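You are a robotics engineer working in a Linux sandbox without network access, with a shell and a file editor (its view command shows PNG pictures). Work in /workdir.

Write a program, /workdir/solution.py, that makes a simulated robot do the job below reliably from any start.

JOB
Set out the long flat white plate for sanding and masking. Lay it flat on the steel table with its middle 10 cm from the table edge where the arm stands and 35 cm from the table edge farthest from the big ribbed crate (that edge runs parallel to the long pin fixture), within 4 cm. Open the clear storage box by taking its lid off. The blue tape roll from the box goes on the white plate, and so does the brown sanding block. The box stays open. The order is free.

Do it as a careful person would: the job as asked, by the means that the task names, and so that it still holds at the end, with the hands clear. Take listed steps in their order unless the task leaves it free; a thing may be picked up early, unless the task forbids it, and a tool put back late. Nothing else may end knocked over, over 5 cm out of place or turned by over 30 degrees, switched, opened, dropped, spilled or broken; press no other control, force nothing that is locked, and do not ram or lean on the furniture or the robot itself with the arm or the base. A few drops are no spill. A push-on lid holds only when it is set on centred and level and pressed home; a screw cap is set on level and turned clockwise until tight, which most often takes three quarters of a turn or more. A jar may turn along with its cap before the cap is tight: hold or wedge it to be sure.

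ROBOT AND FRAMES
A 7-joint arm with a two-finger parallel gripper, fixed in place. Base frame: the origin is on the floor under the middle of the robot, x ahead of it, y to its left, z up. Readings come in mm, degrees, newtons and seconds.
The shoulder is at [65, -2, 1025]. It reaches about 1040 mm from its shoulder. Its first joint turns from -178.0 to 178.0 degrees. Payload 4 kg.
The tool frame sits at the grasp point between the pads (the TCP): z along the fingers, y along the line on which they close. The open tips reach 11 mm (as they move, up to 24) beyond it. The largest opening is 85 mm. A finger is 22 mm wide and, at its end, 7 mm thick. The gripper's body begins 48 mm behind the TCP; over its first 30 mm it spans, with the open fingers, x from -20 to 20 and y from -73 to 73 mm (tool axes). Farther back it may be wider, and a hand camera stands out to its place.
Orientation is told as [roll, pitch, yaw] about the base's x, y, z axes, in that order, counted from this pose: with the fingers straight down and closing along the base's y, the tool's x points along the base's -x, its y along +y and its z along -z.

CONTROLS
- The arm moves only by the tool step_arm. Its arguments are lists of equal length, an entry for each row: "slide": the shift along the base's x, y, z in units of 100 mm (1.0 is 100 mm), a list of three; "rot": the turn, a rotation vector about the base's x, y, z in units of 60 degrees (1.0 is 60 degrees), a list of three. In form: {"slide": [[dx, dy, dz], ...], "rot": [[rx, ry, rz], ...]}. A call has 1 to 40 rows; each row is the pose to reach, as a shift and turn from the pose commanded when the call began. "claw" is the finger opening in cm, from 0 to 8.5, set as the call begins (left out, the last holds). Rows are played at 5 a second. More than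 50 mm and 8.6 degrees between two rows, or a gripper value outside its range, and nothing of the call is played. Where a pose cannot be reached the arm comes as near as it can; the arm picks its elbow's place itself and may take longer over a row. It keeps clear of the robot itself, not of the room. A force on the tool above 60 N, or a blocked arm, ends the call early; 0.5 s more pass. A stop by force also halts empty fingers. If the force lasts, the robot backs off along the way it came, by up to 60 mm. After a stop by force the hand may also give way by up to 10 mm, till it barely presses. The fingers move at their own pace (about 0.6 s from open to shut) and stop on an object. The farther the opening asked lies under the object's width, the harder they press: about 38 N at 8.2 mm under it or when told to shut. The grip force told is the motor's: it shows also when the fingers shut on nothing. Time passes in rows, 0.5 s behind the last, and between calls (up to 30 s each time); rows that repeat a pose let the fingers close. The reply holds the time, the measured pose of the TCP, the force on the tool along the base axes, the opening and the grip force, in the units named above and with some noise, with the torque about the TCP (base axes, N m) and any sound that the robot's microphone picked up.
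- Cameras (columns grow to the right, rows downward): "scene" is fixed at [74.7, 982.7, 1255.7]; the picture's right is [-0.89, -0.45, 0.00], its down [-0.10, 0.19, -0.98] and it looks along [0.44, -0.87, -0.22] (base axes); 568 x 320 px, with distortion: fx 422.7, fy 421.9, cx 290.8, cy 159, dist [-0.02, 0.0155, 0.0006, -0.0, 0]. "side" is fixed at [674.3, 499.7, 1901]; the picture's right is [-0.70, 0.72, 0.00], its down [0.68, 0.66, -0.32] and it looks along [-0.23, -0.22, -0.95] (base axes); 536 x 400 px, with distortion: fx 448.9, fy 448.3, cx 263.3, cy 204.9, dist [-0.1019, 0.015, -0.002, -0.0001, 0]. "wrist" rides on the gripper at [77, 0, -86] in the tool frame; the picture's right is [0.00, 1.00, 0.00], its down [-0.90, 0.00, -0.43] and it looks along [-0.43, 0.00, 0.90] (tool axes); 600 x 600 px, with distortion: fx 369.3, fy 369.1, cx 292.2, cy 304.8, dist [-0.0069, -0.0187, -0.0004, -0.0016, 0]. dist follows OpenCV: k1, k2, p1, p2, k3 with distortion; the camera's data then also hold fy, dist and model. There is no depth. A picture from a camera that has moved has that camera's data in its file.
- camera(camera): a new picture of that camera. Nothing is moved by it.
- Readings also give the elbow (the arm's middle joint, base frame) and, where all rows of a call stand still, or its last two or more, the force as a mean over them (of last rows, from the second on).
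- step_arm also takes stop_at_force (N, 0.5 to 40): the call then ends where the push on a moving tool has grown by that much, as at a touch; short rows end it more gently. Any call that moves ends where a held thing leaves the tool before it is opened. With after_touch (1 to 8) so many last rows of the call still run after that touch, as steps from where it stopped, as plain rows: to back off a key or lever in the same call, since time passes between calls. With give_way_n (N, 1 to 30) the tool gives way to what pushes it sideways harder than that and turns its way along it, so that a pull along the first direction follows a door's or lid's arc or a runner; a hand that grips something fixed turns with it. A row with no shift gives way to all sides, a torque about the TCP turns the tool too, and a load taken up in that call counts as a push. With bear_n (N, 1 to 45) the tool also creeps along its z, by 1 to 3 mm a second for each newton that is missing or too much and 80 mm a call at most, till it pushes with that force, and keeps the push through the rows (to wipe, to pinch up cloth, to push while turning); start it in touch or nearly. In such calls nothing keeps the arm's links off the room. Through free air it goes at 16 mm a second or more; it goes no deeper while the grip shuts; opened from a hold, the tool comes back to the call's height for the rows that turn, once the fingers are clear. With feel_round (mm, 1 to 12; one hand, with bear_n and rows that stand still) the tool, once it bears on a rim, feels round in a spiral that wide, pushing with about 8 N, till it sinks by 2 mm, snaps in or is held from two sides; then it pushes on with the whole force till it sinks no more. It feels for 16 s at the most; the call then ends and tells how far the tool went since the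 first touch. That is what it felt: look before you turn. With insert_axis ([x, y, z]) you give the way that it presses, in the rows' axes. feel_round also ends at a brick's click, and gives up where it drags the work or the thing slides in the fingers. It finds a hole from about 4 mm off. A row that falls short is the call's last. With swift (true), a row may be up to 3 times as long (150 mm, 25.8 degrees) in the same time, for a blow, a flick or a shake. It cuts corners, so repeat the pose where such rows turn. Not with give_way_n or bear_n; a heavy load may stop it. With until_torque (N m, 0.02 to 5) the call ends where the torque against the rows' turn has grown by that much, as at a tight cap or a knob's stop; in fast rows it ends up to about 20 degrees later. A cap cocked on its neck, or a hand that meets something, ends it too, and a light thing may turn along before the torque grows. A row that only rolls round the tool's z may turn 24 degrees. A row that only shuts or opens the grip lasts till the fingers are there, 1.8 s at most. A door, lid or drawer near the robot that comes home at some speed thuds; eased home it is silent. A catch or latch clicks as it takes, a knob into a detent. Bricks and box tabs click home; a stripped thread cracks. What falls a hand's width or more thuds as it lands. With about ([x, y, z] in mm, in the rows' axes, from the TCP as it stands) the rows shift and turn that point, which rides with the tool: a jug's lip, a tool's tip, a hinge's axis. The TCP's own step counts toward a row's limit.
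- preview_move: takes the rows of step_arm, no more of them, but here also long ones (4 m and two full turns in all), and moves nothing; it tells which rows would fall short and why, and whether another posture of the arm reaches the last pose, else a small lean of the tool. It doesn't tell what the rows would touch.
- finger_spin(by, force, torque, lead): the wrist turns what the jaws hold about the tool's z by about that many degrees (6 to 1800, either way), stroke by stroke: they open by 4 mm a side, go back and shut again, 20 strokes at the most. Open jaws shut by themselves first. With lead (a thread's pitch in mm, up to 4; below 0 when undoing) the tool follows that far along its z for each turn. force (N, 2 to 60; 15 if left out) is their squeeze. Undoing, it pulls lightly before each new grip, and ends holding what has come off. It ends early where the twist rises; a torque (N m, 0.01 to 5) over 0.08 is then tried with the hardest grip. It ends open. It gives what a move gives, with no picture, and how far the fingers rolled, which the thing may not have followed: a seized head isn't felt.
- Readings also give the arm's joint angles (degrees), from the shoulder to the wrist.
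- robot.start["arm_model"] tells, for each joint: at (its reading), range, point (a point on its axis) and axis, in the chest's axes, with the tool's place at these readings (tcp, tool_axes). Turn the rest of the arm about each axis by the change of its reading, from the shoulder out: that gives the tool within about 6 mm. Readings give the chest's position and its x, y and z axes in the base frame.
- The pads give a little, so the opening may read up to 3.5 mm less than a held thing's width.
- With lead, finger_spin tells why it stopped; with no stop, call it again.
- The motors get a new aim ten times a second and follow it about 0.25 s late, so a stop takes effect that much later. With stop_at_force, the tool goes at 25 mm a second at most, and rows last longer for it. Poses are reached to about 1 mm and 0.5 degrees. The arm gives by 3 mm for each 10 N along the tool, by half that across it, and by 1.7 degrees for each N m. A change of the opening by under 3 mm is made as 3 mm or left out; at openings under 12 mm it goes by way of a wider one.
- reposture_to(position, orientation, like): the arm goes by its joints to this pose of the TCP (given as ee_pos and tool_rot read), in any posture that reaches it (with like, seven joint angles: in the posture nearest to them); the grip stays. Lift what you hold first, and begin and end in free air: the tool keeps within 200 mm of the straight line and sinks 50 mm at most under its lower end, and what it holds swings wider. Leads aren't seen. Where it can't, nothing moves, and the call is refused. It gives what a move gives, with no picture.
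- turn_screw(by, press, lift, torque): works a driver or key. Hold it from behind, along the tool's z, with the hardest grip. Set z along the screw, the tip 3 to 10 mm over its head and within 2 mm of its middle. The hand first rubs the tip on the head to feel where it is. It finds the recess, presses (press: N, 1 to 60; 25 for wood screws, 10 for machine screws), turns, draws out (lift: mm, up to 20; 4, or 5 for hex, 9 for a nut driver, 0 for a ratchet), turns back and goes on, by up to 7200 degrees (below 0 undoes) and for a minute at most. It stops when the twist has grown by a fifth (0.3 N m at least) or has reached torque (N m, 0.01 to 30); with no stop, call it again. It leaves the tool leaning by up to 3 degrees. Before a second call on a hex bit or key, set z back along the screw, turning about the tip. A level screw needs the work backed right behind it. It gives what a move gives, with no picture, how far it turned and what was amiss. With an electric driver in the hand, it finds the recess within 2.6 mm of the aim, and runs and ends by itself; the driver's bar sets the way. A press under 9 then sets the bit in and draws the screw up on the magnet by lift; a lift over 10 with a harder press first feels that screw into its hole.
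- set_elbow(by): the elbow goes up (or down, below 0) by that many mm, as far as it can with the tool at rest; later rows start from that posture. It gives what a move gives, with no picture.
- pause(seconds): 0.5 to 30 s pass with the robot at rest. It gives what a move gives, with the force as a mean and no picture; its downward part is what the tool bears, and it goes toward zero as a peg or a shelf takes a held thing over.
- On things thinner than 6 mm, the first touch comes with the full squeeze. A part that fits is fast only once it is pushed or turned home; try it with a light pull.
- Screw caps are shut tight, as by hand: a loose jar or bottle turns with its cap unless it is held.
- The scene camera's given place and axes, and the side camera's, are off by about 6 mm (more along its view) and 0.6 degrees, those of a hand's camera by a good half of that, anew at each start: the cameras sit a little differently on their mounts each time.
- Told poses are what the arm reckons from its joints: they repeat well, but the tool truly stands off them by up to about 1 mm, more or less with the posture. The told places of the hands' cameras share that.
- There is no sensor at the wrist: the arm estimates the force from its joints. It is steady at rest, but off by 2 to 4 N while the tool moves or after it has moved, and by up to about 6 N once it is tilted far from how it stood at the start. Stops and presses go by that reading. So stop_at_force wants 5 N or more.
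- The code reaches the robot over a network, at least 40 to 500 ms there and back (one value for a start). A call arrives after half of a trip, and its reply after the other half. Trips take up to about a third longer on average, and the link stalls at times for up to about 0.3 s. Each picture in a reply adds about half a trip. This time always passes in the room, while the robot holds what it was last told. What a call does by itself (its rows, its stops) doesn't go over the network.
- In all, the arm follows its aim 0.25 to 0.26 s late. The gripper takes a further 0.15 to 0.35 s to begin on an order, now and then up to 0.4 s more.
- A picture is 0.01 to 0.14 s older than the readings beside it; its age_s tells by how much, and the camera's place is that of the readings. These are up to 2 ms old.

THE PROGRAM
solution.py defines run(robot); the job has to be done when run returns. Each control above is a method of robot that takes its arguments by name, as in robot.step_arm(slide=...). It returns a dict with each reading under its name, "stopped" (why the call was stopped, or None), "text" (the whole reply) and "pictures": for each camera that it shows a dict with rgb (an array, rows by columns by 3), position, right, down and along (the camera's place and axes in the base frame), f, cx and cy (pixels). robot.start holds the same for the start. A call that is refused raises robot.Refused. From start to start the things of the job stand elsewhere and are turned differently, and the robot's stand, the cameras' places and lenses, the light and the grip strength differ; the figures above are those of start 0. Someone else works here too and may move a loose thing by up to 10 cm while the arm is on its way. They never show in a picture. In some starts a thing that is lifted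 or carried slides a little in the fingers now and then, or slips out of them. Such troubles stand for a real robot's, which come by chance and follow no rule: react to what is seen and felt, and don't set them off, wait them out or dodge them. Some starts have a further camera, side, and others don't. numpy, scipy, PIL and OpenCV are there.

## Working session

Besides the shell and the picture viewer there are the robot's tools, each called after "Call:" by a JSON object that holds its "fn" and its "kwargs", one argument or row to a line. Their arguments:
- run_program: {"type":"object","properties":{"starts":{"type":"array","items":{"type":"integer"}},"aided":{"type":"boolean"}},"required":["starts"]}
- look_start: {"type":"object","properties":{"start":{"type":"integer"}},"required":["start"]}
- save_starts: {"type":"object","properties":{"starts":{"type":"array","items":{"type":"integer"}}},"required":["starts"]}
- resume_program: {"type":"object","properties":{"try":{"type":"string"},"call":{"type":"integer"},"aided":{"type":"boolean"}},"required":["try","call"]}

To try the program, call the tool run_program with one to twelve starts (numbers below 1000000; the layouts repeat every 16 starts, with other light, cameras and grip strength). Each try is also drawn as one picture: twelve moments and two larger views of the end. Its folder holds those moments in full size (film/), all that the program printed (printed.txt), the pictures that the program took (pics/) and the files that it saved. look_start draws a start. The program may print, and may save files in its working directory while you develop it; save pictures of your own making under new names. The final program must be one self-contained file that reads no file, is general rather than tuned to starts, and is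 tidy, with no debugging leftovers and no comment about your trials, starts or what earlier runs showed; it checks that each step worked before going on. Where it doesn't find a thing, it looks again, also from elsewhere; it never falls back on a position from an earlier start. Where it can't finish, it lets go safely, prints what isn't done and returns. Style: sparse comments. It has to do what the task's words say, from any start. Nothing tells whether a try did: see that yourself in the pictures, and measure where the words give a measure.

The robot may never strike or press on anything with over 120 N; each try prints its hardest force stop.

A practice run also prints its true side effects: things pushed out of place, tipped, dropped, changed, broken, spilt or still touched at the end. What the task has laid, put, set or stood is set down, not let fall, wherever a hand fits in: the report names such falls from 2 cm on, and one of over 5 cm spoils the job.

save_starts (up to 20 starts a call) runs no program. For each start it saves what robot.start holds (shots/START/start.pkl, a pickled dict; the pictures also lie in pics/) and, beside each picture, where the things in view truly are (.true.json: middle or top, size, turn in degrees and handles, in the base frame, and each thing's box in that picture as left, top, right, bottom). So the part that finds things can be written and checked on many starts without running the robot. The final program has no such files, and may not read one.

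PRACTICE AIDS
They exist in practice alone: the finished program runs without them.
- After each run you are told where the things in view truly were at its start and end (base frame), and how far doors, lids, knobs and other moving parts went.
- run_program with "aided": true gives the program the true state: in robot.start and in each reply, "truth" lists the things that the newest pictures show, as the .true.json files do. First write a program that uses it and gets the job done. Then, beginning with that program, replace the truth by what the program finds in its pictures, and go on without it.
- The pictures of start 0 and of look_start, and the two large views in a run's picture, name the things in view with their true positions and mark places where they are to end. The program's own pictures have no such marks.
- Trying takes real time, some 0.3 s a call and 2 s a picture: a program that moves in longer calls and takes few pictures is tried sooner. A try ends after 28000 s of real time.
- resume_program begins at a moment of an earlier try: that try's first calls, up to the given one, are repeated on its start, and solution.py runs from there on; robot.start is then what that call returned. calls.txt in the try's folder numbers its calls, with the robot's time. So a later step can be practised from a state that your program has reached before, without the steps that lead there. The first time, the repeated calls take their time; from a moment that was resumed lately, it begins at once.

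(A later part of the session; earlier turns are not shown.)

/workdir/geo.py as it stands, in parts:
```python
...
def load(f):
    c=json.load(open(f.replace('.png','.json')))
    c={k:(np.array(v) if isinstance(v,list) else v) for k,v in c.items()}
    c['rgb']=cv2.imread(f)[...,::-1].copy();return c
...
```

View /workdir/v/a.png

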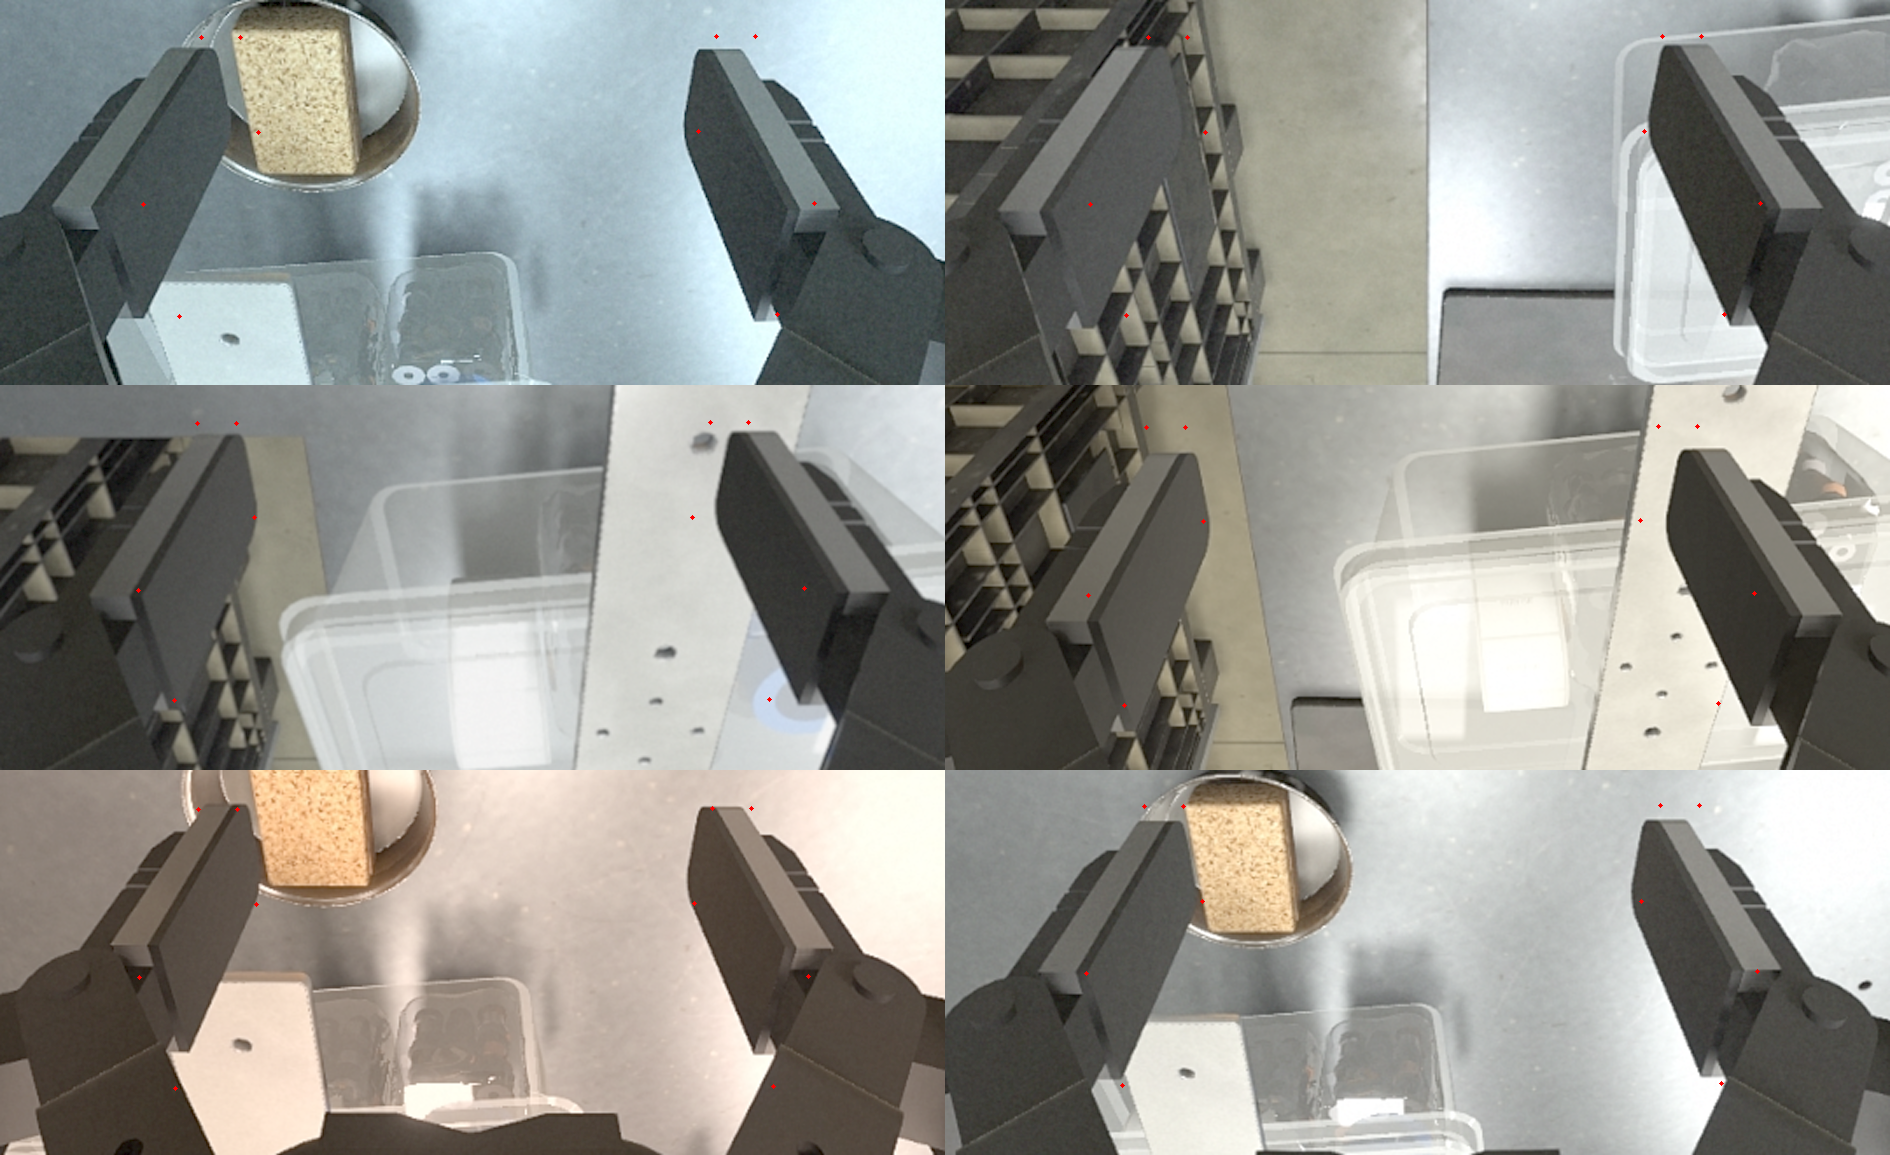

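```bash
cd /workdir; ls; cat lib0.py; cat geo.py; cat mont.py; cat exp.py
```

```text
exp.py
geo.py
kin.py
ks.py
lib0.py
mont.py
pics
reach.py
runs
shots
solution.py
start0
summ.py
summ2.py
v
import numpy as np, time, pickle
from scipy.spatial.transform import Rotation as Rot
R0=np.diag([-1.,1,-1])
def rpy2R(r): return Rot.from_euler('xyz',r,degrees=True).as_matrix()@R0
def R2rpy(R): return Rot.from_matrix(R@R0.T).as_euler('xyz',degrees=True)
def rod(a,t):
    K=np.array([[0,-a[2],a[1]],[a[2],0,-a[0]],[-a[1],a[0],0]])
    return np.eye(3)+np.sin(t)*K+(1-np.cos(t))*K@K
def tool(heading,lean=0,side=0):
    """heading: where the camera stands (deg); lean>0: fingers point toward the camera side"""
    return rod([0,0,1],np.radians(heading))@rod([1,0,0],np.radians(side))@rod([0,1,0],np.radians(-lean))@np.diag([1.,-1,-1])
class Kin:
    def __init__(s,st):
        m=st['arm_model'];C=np.array(st['chest axes']).T;c=np.array(st['chest position'])
        s.q0=np.array(m['at']);s.lim=np.array(m['range'])
        s.pt=np.array(m['point'])@C.T+c;s.ax=np.array(m['axis'])@C.T;s.ax/=np.linalg.norm(s.ax,axis=1)[:,None]
        s.tcp=C@np.array(m['tcp'])+c;s.R=C@np.array(m['tool_axes']).T
    def fk(s,q):
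        R=np.eye(3);t=np.zeros(3);P=[];A=[]
        for i in range(7):
            P.append(R@s.pt[i]+t);A.append(R@s.ax[i])
            Ri=rod(s.ax[i],np.radians(q[i]-s.q0[i]));t=t+R@(s.pt[i]-Ri@s.pt[i]);R=R@Ri
        return R@s.tcp+t,R@s.R,np.array(P),np.array(A)
    def ik(s,p,R,q=None):
        az=np.degrees(np.arctan2(p[1],p[0]-60))
        if q is None:
            h=np.degrees(np.arctan2(-R[0,1]*-1,-R[1,1]))
            q=np.array([az,25,0,60,0,80,(h-az+180)%360-180.])
        q=np.array(q,float)
        for it in range(100):
            pc,Rc,P,A=s.fk(q)
            e=np.r_[(p-pc)/300,Rot.from_matrix(R@Rc.T).as_rotvec()]
            if np.abs(e).max()<1e-3: return q
            J=np.vstack([np.cross(A,pc-P).T/300,A.T])
            dq=J.T@np.linalg.solve(J@J.T+1e-3*np.eye(6),e)
            dq*=min(1,.3/np.abs(dq).max())
            q=np.clip(q+np.degrees(dq),s.lim[:,0]+2,s.lim[:,1]-2)
        return None
class Arm:
    def __init__(s,robot):
        s.robot=robot;s.r=robot.start;s.kin=Kin(robot.start)
    @property
    def p(s): return np.array(s.r['ee_pos'])
    @property
    def R(s): return rpy2R(s.r['tool_rot'])
    def show(s,tag):
        r=s.r;print(tag,'t',r['time'],r['ee_pos'],r['tool_rot'],'F',r['force'],r.get('mean force'),'T',r['ft_torque'],'w',r['grip_width'],r['grasp_force'],'q',r['joint angles'],r['stopped'],[ (k,v) for k,v in r.items() if k not in ('stopped', 'text', 'time', 'ee_pos', 'tool_rot', 'force', 'mean force', 'ft_torque', 'grip_width', 'grasp_force', 'joint angles', 'elbow', 'chest position', 'chest axes', 'truth', 'pictures',"joints allow a turn about the tool's z of",'arm_model')])
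    def jump(s,p,R):
        p=np.array(p,float);q=s.kin.ik(p,R)
        if q is None: print('no ik',p);return False
        try: s.r=s.robot.reposture_to(position=p.tolist(),orientation=R2rpy(R).tolist(),like=q.tolist())
        except s.robot.Refused as e: print('refused',p,e);return False
        s.show('jump');return True
    def line(s,p,R=None,step=30,turn=6,**kw):
        p0,Ra=s.p,s.R
        if R is None:R=Ra
        d=np.array(p,float)-p0;w=Rot.from_matrix(R@Ra.T).as_rotvec()
        n=int(min(40,max(1,np.ceil(np.linalg.norm(d)/step),np.ceil(np.degrees(np.linalg.norm(w))/turn))))
        u=np.arange(1,n+1)/n
        s.r=s.robot.step_arm(slide=(u[:,None]*d/100).tolist(),rot=(u[:,None]*np.degrees(w)/60).tolist(),**kw)
        s.show('line');return s.r['stopped']
    def grip(s,mm):
        s.r=s.robot.step_arm(slide=[[0,0,0]]*3,rot=[[0,0,0]]*3,claw=mm/10);s.show('grip')
    def wait(s,t=.6):
        s.r=s.robot.pause(seconds=t);s.show('wait')
    def cam(s,c='wrist'):
        r=s.robot.camera(camera=c);s.truth={t['name']:t for t in r.get('truth',[])};return r['pictures'][c]
    def tr(s,*names):
        s.cam('side')
        for n in names: print('   TRUE',s.truth.get(n))
def sidetool(heading,pitch,hand=1):
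    h,f=np.radians([heading,pitch]);u=np.array([np.cos(h),np.sin(h),0]);Z=np.array([0,0,1.])
    z=np.cos(f)*u-np.sin(f)*Z;y=hand*(np.sin(f)*u+np.cos(f)*Z)
    return np.stack([np.cross(y,z),y,z],1)
def tipz(w): return np.interp(w,[0,20,40,60,76,85],[24.2,23.8,22,18.5,14.5,11])
def path(a,poses,**kw):
    p0,Ra=a.p,a.R
    a.r=a.robot.step_arm(slide=[((p-p0)/100).tolist() for p,R in poses],rot=[(np.degrees(Rot.from_matrix(R@Ra.T).as_rotvec())/60).tolist() for p,R in poses],**kw);a.show('path')
import numpy as np,cv2,json
def load(f):
    c=json.load(open(f.replace('.png','.json')))
    c={k:(np.array(v) if isinstance(v,list) else v) for k,v in c.items()}
    c['rgb']=cv2.imread(f)[...,::-1].copy();return c
def proj(c,P):
    P=np.asarray(P,float);d=P-c['position']
    z=d@c['along'];x=d@c['right']/z;y=d@c['down']/z
    k1,k2,p1,p2,k3=c['dist'];r2=x*x+y*y;g=1+k1*r2+k2*r2*r2+k3*r2**3
    return np.stack([c['f']*(x*g+2*p1*x*y+p2*(r2+2*x*x))+c['cx'],c['fy']*(y*g+p1*(r2+2*y*y)+2*p2*x*y)+c['cy']],-1)
import cv2,sys,numpy as np
def mont(files,out,cols,w=None):
    ims=[cv2.imread(f) if isinstance(f,str) else f for f in files]
    ims=[i if i is not None else np.zeros((100,100,3),np.uint8) for i in ims]
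    if w: ims=[cv2.resize(i,(w,int(i.shape[0]*w/i.shape[1])),interpolation=cv2.INTER_AREA if w<i.shape[1] else cv2.INTER_CUBIC) for i in ims]
    H=max(i.shape[0] for i in ims);W=max(i.shape[1] for i in ims)
    rows=(len(ims)+cols-1)//cols
    M=np.zeros((rows*H,cols*W,3),np.uint8)
    for k,i in enumerate(ims):
        r,c=divmod(k,cols);M[r*H:r*H+i.shape[0],c*W:c*W+i.shape[1]]=i
    cv2.imwrite(out,M)
if __name__=='__main__':
    mont(sys.argv[4:],sys.argv[1],int(sys.argv[2]),int(sys.argv[3]) or None)
def run(robot):
    a=Arm.__new__(Arm);a.robot=robot;a.r=robot.start;a.kin=Kin(KS)
    c=np.array([642,211.,0]);u=np.array([np.cos(np.radians(6)),np.sin(np.radians(6)),0]);Z=np.array([0,0,1.])
    E=c-112*u+1018*Z
    f=36;R=sidetool(6,f,1);up=R[:,1];fw=R[:,2]
    def tcp(tip,w,R): return tip-R[:,2]*tipz(w)+R[:,1]*w/2
    def T():
        a.cam('side');t=a.truth['storage box lid'];tl=np.radians(t['tilt']);R=a.R;w=a.r['grip_width']
        e=np.array(t['centre'])+np.array([0,0,.3])-112*(u*np.cos(tl)-Z*np.sin(tl))-8.5*(u*np.sin(tl)+Z*np.cos(tl))
        tip=a.p+R[:,2]*tipz(w)-R[:,1]*w/2
        print('   LID',t['centre'],t['tilt'],t['yaw'],t['foot_top_z'],'overlap %.1f gap %.1f'%((tip-e)@R[:,2],(e-tip)@R[:,1]),a.truth['clear storage box']['centre'],a.truth['clear storage box']['tilt'])
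    w=50;a.grip(w)
    a.line((500,200,1130),tool(96,0))
    a.line(tcp(E-fw*30,w,R)+60*Z,R)
    a.line(tcp(E-u*15-12*Z,w,R),R);a.wait()
    a.line(tcp(E+u*25-12*Z,w,R),R,step=2,stop_at_force=5)
    tip=a.p+fw*tipz(w)-up*w/2;print('TIP',(tip-E)@u,(tip-E)[2]);a.cam();T()
    wall=(tip-E)@u
    E0=E+u*(wall-11);H=E0+u*215+8*Z;side=np.cross(Z,u)
    def Eat(t): return H+rod(side,np.radians(t))@(E0-H)
    depth=10.3/np.cos(np.radians(f))
    def gap(t):
        m=np.radians(f-t);return (17+depth*np.sin(m))/np.cos(m)
    p=tcp(Eat(0)+fw*depth,gap(0),R)
    path(a,[(a.p+(p-a.p)*k,R) for k in (0,.33,.66,1,1,1)],claw=0);a.wait();a.cam();T()
    for ts in ([.3],[.6],[1],[1.5],[2],[3],[4,5,6],np.linspace(7,20,10),np.linspace(21,f,10)):
        path(a,[(tcp(Eat(t)+fw*depth+u*t/f*6,gap(t),R),R) for t in ts]);T()
    a.cam();a.cam('scene')
    a.line(a.p+40*Z,step=10);a.wait();T()
    side=np.cross(Z,u)
    G=np.array([500,640,900.])
    a.line((G[0]+10,G[1],a.p[2]),step=20);a.wait();T()
    F=G+u*224
    def Eat(t): return F+rod(side,np.radians(t))@(G-F)
    a.line(tcp(Eat(f)+fw*depth,17,R)+15*Z,step=20);a.wait();T()
    a.line(a.p-15*Z,step=5);a.wait();T();a.cam('scene')
    w=45
    p=tcp(Eat(f)+fw*depth,w,R)
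    path(a,[(a.p+(p-a.p)*k,R) for k in (0,.33,.66,1,1,1)],claw=w/10);a.wait();a.cam();T()
    for ts in (np.linspace(f,25,6),np.linspace(24,15,6),np.linspace(14,8,4),np.linspace(7,4.6,4)):
        path(a,[(tcp(Eat(t)+fw*depth+u*(f-t)/f*12,w,R),R) for t in ts]);T()
    a.line(a.p-10*Z,step=2,stop_at_force=5);a.cam();T()
    a.line(a.p-u*25+Z,step=3);a.cam();T()
    a.line(a.p-u*25+Z*80);a.cam();T()
```

View /workdir/start0/pics/000_side.png

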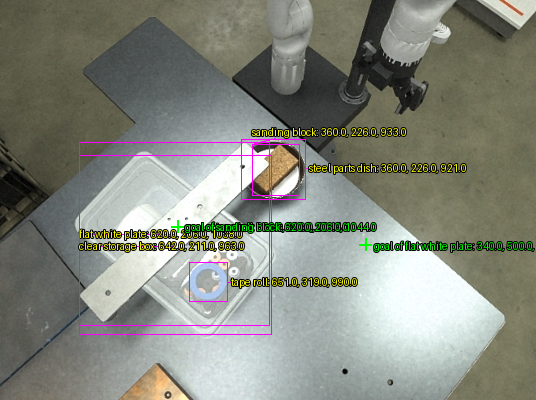

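View /workdir/start0/pics/000_scene.png

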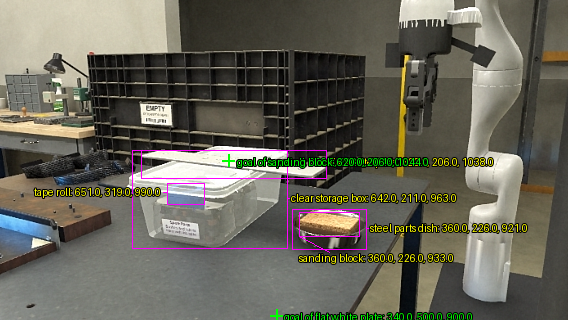

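```bash
cd /workdir; python3 -c "
import json
d=json.load(open('shots/0/pics/000_side.true.json'))
print(json.dumps(d)[:3000])
"; ls runs; ls runs/00[3-5]*/pics; cat runs/003*/calls.txt | head -40
```

```text
{"time_s": 0.0, "things": [{"name": "flat white plate", "centre": [620.0, 206.0, 1038.0], "size": [460.0, 76.0, 6.0], "yaw": 180.0, "tilt": 0, "foot_top_z": [1035.0, 1041.0], "box": [79, 142, 269, 325]}, {"name": "bare table strip", "top": [370.0, 245.0, 900.0], "size": [256.0, 1200.0], "yaw": 180.0}, {"name": "clear storage box", "centre": [642.0, 211.0, 963.0], "size": [207.0, 353.0, 126.0], "yaw": -174.0, "tilt": 0, "foot_top_z": [900.0, 1026.0], "box": [79, 155, 271, 334]}, {"name": "tape roll", "centre": [651.0, 319.0, 990.0], "size": [76.0, 72.0, 24.0], "yaw": 180.0, "tilt": 0, "foot_top_z": [978.0, 1002.0], "box": [189, 262, 227, 301]}, {"name": "sanding block", "centre": [360.0, 226.0, 933.0], "size": [110.0, 62.0, 30.0], "yaw": 180.0, "tilt": 0, "foot_top_z": [918.0, 948.0], "box": [252, 144, 299, 195]}, {"name": "steel parts dish", "centre": [360.0, 226.0, 921.0], "size": [150.0, 146.0, 42.0], "yaw": 180.0, "tilt": 0, "foot_top_z": [900.0, 942.0], "box": [241, 139, 305, 199]}]}
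003_start0
004_start0
005_start0
006_start0
007_start0
008_start0
009_start0
runs/003_start0/pics:
000_scene.json
000_scene.png
000_side.json
000_side.png
000_wrist.json
000_wrist.png
012_wrist.json
012_wrist.png
014_wrist.json
014_wrist.png
017_wrist.json
017_wrist.png

runs/004_start0/pics:
000_scene.json
000_scene.png
000_side.json
000_side.png
000_wrist.json
000_wrist.png
003_wrist.json
003_wrist.png
004_wrist.json
004_wrist.png
006_wrist.json
006_wrist.png
008_wrist.json
008_wrist.png
009_wrist.json
009_wrist.png
012_wrist.json
012_wrist.png
016_wrist.json
016_wrist.png
020_wrist.json
020_wrist.png
024_wrist.json
024_wrist.png
025_side.json
025_side.png
029_wrist.json
029_wrist.png
030_side.json
030_side.png
034_wrist.json
034_wrist.png
037_side.json
037_side.png
041_wrist.json
041_wrist.png
042_side.json
042_side.png
045_wrist.json
045_wrist.png
081_side.json
081_side.png

runs/005_start0/pics:
000_scene.json
000_scene.png
000_side.json
000_side.png
000_wrist.json
000_wrist.png
003_wrist.json
003_wrist.png
005_wrist.json
005_wrist.png
008_wrist.json
008_wrist.png
013_wrist.json
013_wrist.png
017_wrist.json
017_wrist.png
018_side.json
018_side.png
022_wrist.json
022_wrist.png
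023_side.json
023_side.png
026_wrist.json
026_wrist.png
030_side.json
030_side.png
034_wrist.json
034_wrist.png
035_side.json
035_side.png
037_wrist.json
037_wrist.png
088_side.json
088_side.png
1 1.0 s step_arm
2 1.2 s preview_move
3 2.3 s pause
4 5.8 s reposture_to
5 5.9 s camera
6 9.7 s reposture_to
7 9.8 s camera
8 12.0 s reposture_to
9 12.2 s camera
```

```bash
cd /workdir; python3 mont.py v/a.png 3 600 runs/003_start0/pics/012_wrist.png runs/003_start0/pics/014_wrist.png runs/003_start0/pics/017_wrist.png runs/005_start0/pics/00[358]_wrist.png; python3 mont.py v/b.png 3 600 runs/005_start0/pics/0{13,17,22,26,34,37}_wrist.png; cat runs/005_start0/printed.txt | cut -c1-200 | head -50
```

```text
jump t 7.3 [619.5, 206.0, 1110.0] [-0.1, 0.0, 179.8] F [0.3, 2.8, -0.6] None T [-0.41, -0.1, -0.07] w 85.0 0.1 q [20.7, 44.8, 3.0, 27.3, -2.3, 107.9, -19.5] None []
line t 8.8 [620.2, 206.1, 1065.7] [-0.1, 0.0, 179.9] F [1.1, -0.2, -0.6] None T [0.03, 0.09, -0.09] w 85.0 0.1 q [20.9, 42.6, 2.7, 40.0, -2.0, 97.4, -19.3] None []
wait t 10.2 [620.0, 206.1, 1065.2] [-0.1, 0.0, 179.9] F [0.5, -0.1, -1.2] [0.47, -0.28, -1.26] T [-0.01, 0.0, -0.11] w 85.0 0.0 q [20.9, 42.5, 2.7, 40.1, -2.0, 97.3, -19.3] None []
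line t 12.3 [620.2, 206.1, 1045.8] [-0.1, 0.0, 179.9] F [1.2, 0.4, -0.3] None T [0.02, 0.18, 0.01] w 85.0 0.4 q [21.0, 42.2, 2.6, 44.3, -1.8, 93.5, -19.3] stopped in row 7: the force on the tool chang
wait t 13.8 [620.3, 206.0, 1045.8] [-0.1, 0.0, 179.9] F [1.3, 0.4, -0.6] [1.36, 0.44, -0.5] T [0.02, 0.17, 0.04] w 85.0 0.0 q [21.0, 42.2, 2.6, 44.3, -1.8, 93.5, -19.3] None []
line t 14.6 [620.2, 206.0, 1049.3] [-0.1, 0.0, 179.9] F [1.1, -0.3, 0.2] None T [0.16, 0.1, -0.06] w 85.0 0.1 q [21.0, 42.2, 2.6, 43.7, -1.9, 94.1, -19.3] None []
grip t 16.8 [620.1, 206.0, 1049.8] [-0.1, 0.1, 179.9] F [-0.3, 3.0, 3.4] [0.87, 1.87, 0.78] T [-0.13, 0.31, -0.08] w 76.0 37.9 q [21.0, 42.1, 2.6, 43.7, -1.9, 94.0, -19.2] None []
line t 18.6 [620.6, 205.6, 1079.6] [-0.2, 0.1, 179.9] F [1.0, 0.0, -6.9] None T [-0.15, 0.15, -0.02] w 76.0 38.0 q [20.8, 42.9, 2.7, 36.7, -2.0, 100.3, -19.3] None []
wait t 19.9 [620.8, 205.9, 1079.7] [-0.2, 0.0, 179.9] F [0.5, 0.5, -7.2] [0.56, 0.37, -7.19] T [-0.25, 0.08, 0.0] w 76.0 38.5 q [20.8, 43.0, 2.7, 36.5, -2.0, 100.4, -19.3] None []
   TRUE {'name': 'flat white plate', 'centre': [621.0, 206.0, 1068.0], 'size': [460.0, 76.0, 6.0], 'yaw': 180.0, 'tilt': 0, 'foot_top_z': [1065.0, 1071.0]}
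line t 24.3 [399.4, 499.4, 1070.1] [0.3, -0.1, -120.1] F [1.2, 0.6, -6.5] None T [-0.16, 0.1, 0.1] w 76.0 38.1 q [53.0, 44.8, -9.4, 35.4, 7.1, 100.2, 1.4] None []
wait t 25.6 [399.7, 499.9, 1069.0] [0.3, -0.1, -120.1] F [1.1, -0.3, -6.7] [1.12, -0.09, -6.69] T [-0.06, 0.12, 0.09] w 76.0 37.8 q [53.0, 44.9, -9.4, 35.5, 7.1, 100.0, 1.4] None []
   TRUE {'name': 'flat white plate', 'centre': [400.0, 499.0, 1057.0], 'size': [460.0, 76.0, 6.0], 'yaw': -120.0, 'tilt': 0, 'foot_top_z': [1053.0, 1062.0]}
line t 27.8 [340.2, 560.0, 940.2] [-0.1, 0.1, -89.7] F [1.5, 0.5, -6.6] None T [-0.16, 0.05, -0.03] w 76.0 37.5 q [57.4, 49.7, -15.3, 50.6, 11.6, 80.8, 21.1] None []
wait t 29.1 [340.0, 559.4, 940.4] [-0.3, 0.1, -89.8] F [1.2, 0.2, -7.3] [1.21, 0.09, -7.33] T [-0.1, 0.05, -0.1] w 76.0 37.4 q [57.3, 49.7, -15.3, 50.7, 11.5, 80.9, 21.1] None []
line t 31.6 [340.5, 559.8, 915.2] [-0.2, 0.2, -89.8] F [0.6, 0.1, -5.6] None T [-0.06, 0.03, 0.01] w 76.0 37.8 q [57.1, 50.6, -15.2, 53.6, 11.7, 77.0, 20.7] stopped in row 8: the force on the tool cha
wait t 32.8 [340.6, 560.0, 915.2] [-0.2, 0.3, -89.8] F [1.0, 0.6, -5.6] [0.95, 0.11, -5.98] T [-0.14, 0.04, 0.06] w 76.0 37.9 q [57.1, 50.5, -15.2, 53.7, 11.7, 76.9, 20.7] None []
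   TRUE {'name': 'flat white plate', 'centre': [341.0, 559.0, 903.0], 'size': [460.0, 76.0, 6.0], 'yaw': -90.0, 'tilt': 0, 'foot_top_z': [900.0, 907.0]}
grip t 35.1 [340.0, 560.0, 915.2] [-0.2, 0.1, -89.8] F [1.4, -0.2, -0.8] [1.09, 0.31, -1.24] T [0.02, 0.12, 0.1] w 85.0 0.2 q [57.2, 50.6, -15.2, 53.4, 11.7, 77.1, 20.7] None []
line t 37.5 [339.7, 560.6, 1064.1] [-0.2, 0.1, -89.8] F [0.3, -0.2, 0.4] None T [0.06, -0.06, -0.09] w 85.0 0.1 q [60.2, 50.7, -14.6, 25.2, 11.4, 104.7, 23.6] None []
   TRUE {'name': 'flat white plate', 'centre': [340.0, 560.0, 903.0], 'size': [460.0, 76.0, 6.0], 'yaw': -90.0, 'tilt': 0, 'foot_top_z': [900.0, 906.0]}
line t 42.2 [560.0, 212.0, 1121.0] [0.2, 0.1, -84.0] F [1.5, 0.4, 0.0] None T [-0.21, 0.23, 0.0] w 85.0 0.0 q [16.2, 34.5, -16.3, 46.0, 9.3, 100.3, 68.0] None []
grip t 44.4 [560.0, 211.9, 1120.8] [0.2, 0.1, -84.0] F [1.3, 0.7, 0.0] [1.35, 0.45, -0.1] T [-0.24, 0.23, 0.03] w 0.0 27.8 q [16.2, 34.6, -16.3, 46.0, 9.3, 100.3, 68.0] None []
line t 45.7 [622.4, 208.6, 1069.5] [0.0, 0.1, -84.0] F [0.3, 0.7, -0.9] None T [-0.21, -0.02, 0.04] w 0.0 27.9 q [15.5, 44.3, -15.1, 37.3, 10.6, 99.2, 71.3] None []
line t 47.6 [622.0, 208.7, 1059.0] [0.4, 0.1, -84.0] F [0.7, 0.8, 0.4] None T [-0.26, 0.1, 0.12] w 0.0 27.3 q [15.1, 43.5, -15.3, 40.7, 10.5, 96.3, 71.0] stopped in row 6: the force on the tool change
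PROBE -20 [ 622.   208.7 1059. ] 1034.8
line t 48.6 [622.1, 209.1, 1069.8] [-0.1, 0.0, -84.0] F [1.2, -0.3, 1.0] None T [-0.02, 0.14, 0.01] w 0.0 27.8 q [15.6, 44.4, -15.1, 37.0, 10.6, 99.5, 71.3] None []
line t 49.8 [582.1, 204.1, 1070.4] [0.1, 0.0, -84.0] F [1.3, 0.7, -0.4] None T [-0.1, 0.07, -0.02] w 0.0 27.9 q [14.3, 36.9, -16.1, 51.2, 9.6, 93.0, 69.2] None []
line t 51.8 [581.9, 204.2, 1058.9] [-0.1, 0.0, -84.0] F [-0.3, -0.1, -0.3] None T [0.03, -0.19, 0.07] w 0.0 27.8 q [14.1, 37.0, -16.1, 53.1, 9.6, 91.1, 69.0] stopped in row 7: the force on the tool ch
PROBE -60 [ 581.9  204.2 1058.9] 1034.7
line t 53.4 [583.0, 204.6, 1069.9] [0.0, 0.0, -84.0] F [0.9, 0.7, 0.0] None T [-0.06, -0.05, -0.06] w 0.0 28.2 q [14.4, 37.1, -16.1, 50.8, 9.7, 93.2, 69.2] None []
line t 54.2 [572.7, 202.9, 1069.2] [0.0, 0.0, -84.0] F [1.7, 0.7, -0.1] None T [-0.06, 0.05, -0.11] w 0.0 28.1 q [14.1, 35.4, -16.3, 54.1, 9.4, 91.7, 68.7] None []
line t 56.1 [572.9, 203.2, 1059.1] [-0.1, 0.0, -84.0] F [1.0, 1.2, 0.6] None T [-0.23, 0.03, 0.01] w 0.0 28.0 q [13.9, 35.6, -16.4, 55.7, 9.4, 89.9, 68.6] stopped in row 6: the force on the tool chang
PROBE -70 [ 572.9  203.2 1059.1] 1034.8999999999999
line t 57.0 [571.8, 204.2, 1069.3] [0.0, 0.0, -84.0] F [1.3, 1.0, 0.0] None T [-0.19, 0.03, -0.06] w 0.0 28.3 q [14.2, 35.4, -16.4, 54.1, 9.4, 91.6, 68.6] None []
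line t 57.8 [562.0, 202.4, 1070.2] [0.0, 0.0, -84.0] F [1.9, -0.6, -0.7] None T [0.03, 0.14, -0.01] w 0.0 28.0 q [13.9, 33.8, -16.6, 56.8, 9.2, 90.6, 68.2] None []
line t 59.8 [562.2, 202.4, 1059.1] [-0.1, 0.0, -84.0] F [1.6, 0.7, 1.1] None T [-0.16, 0.18, 0.02] w 0.0 27.7 q [13.7, 33.9, -16.6, 58.7, 9.2, 88.7, 68.1] stopped in row 7: the force on the tool chang
PROBE -80 [ 562.2  202.4 1059.1] 1034.8999999999999
line t 60.6 [562.8, 202.9, 1070.4] [0.0, 0.0, -84.0] F [1.8, 0.2, -0.3] None T [-0.04, 0.12, -0.07] w 0.0 28.3 q [13.9, 33.9, -16.6, 56.6, 9.2, 90.6, 68.3] None []
line t 61.5 [556.3, 201.8, 1069.0] [0.0, 0.0, -84.0] F [1.6, 0.2, -0.6] None T [-0.03, 0.05, -0.02] w 0.0 28.0 q [13.8, 32.9, -16.8, 58.5, 9.0, 89.8, 68.0] None []
line t 63.4 [556.5, 201.8, 1058.8] [-0.1, 0.0, -84.0] F [1.3, 0.3, 0.0] None T [-0.07, 0.06, 0.02] w 0.0 27.4 q [13.6, 33.0, -16.8, 60.1, 9.1, 88.1, 67.9] stopped in row 6: the force on the tool chang
PROBE -86 [ 556.5  201.8 1058.8] 1034.6
line t 64.2 [556.4, 201.8, 1069.7] [0.0, 0.0, -84.0] F [1.2, 0.8, 0.0] None T [-0.22, 0.13, -0.03] w 0.0 27.9 q [13.7, 32.9, -16.8, 58.4, 9.0, 89.9, 68.0] None []
line t 65.1 [553.2, 202.2, 1070.3] [0.0, 0.0, -84.0] F [1.3, 1.2, -1.0] None T [-0.21, 0.2, 0.02] w 0.0 28.2 q [13.8, 32.5, -16.9, 58.9, 9.0, 89.7, 67.8] None []
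line t 67.1 [552.6, 201.9, 1059.0] [-0.1, 0.0, -84.0] F [1.2, 0.1, 0.3] None T [-0.15, 0.24, 0.03] w 0.0 28.3 q [13.6, 32.5, -16.9, 61.1, 9.0, 87.7, 67.7] stopped in row 6: the force on the tool chang
PROBE -90 [ 552.6  201.9 1059. ] 1034.8
line t 67.9 [552.4, 201.7, 1070.0] [0.0, 0.0, -84.0] F [0.6, 0.9, -1.0] None T [-0.18, 0.05, 0.05] w 0.0 28.2 q [13.7, 32.4, -16.9, 59.3, 9.0, 89.5, 67.8] None []
line t 68.8 [549.3, 201.2, 1070.0] [0.0, 0.0, -84.0] F [1.5, 1.8, -1.7] None T [-0.25, 0.18, 0.01] w 0.0 27.6 q [13.6, 31.9, -17.0, 60.1, 8.9, 89.2, 67.7] None []
line t 70.7 [547.9, 200.7, 1059.1] [-0.1, 0.0, -84.0] F [1.8, 0.0, -0.1] None T [-0.11, 0.3, 0.16] w 0.0 27.9 q [13.4, 31.8, -17.0, 62.3, 8.9, 87.2, 67.5] stopped in row 6: the force on the tool chang
PROBE -94 [ 547.9  200.7 1059.1] 1034.8999999999999
```

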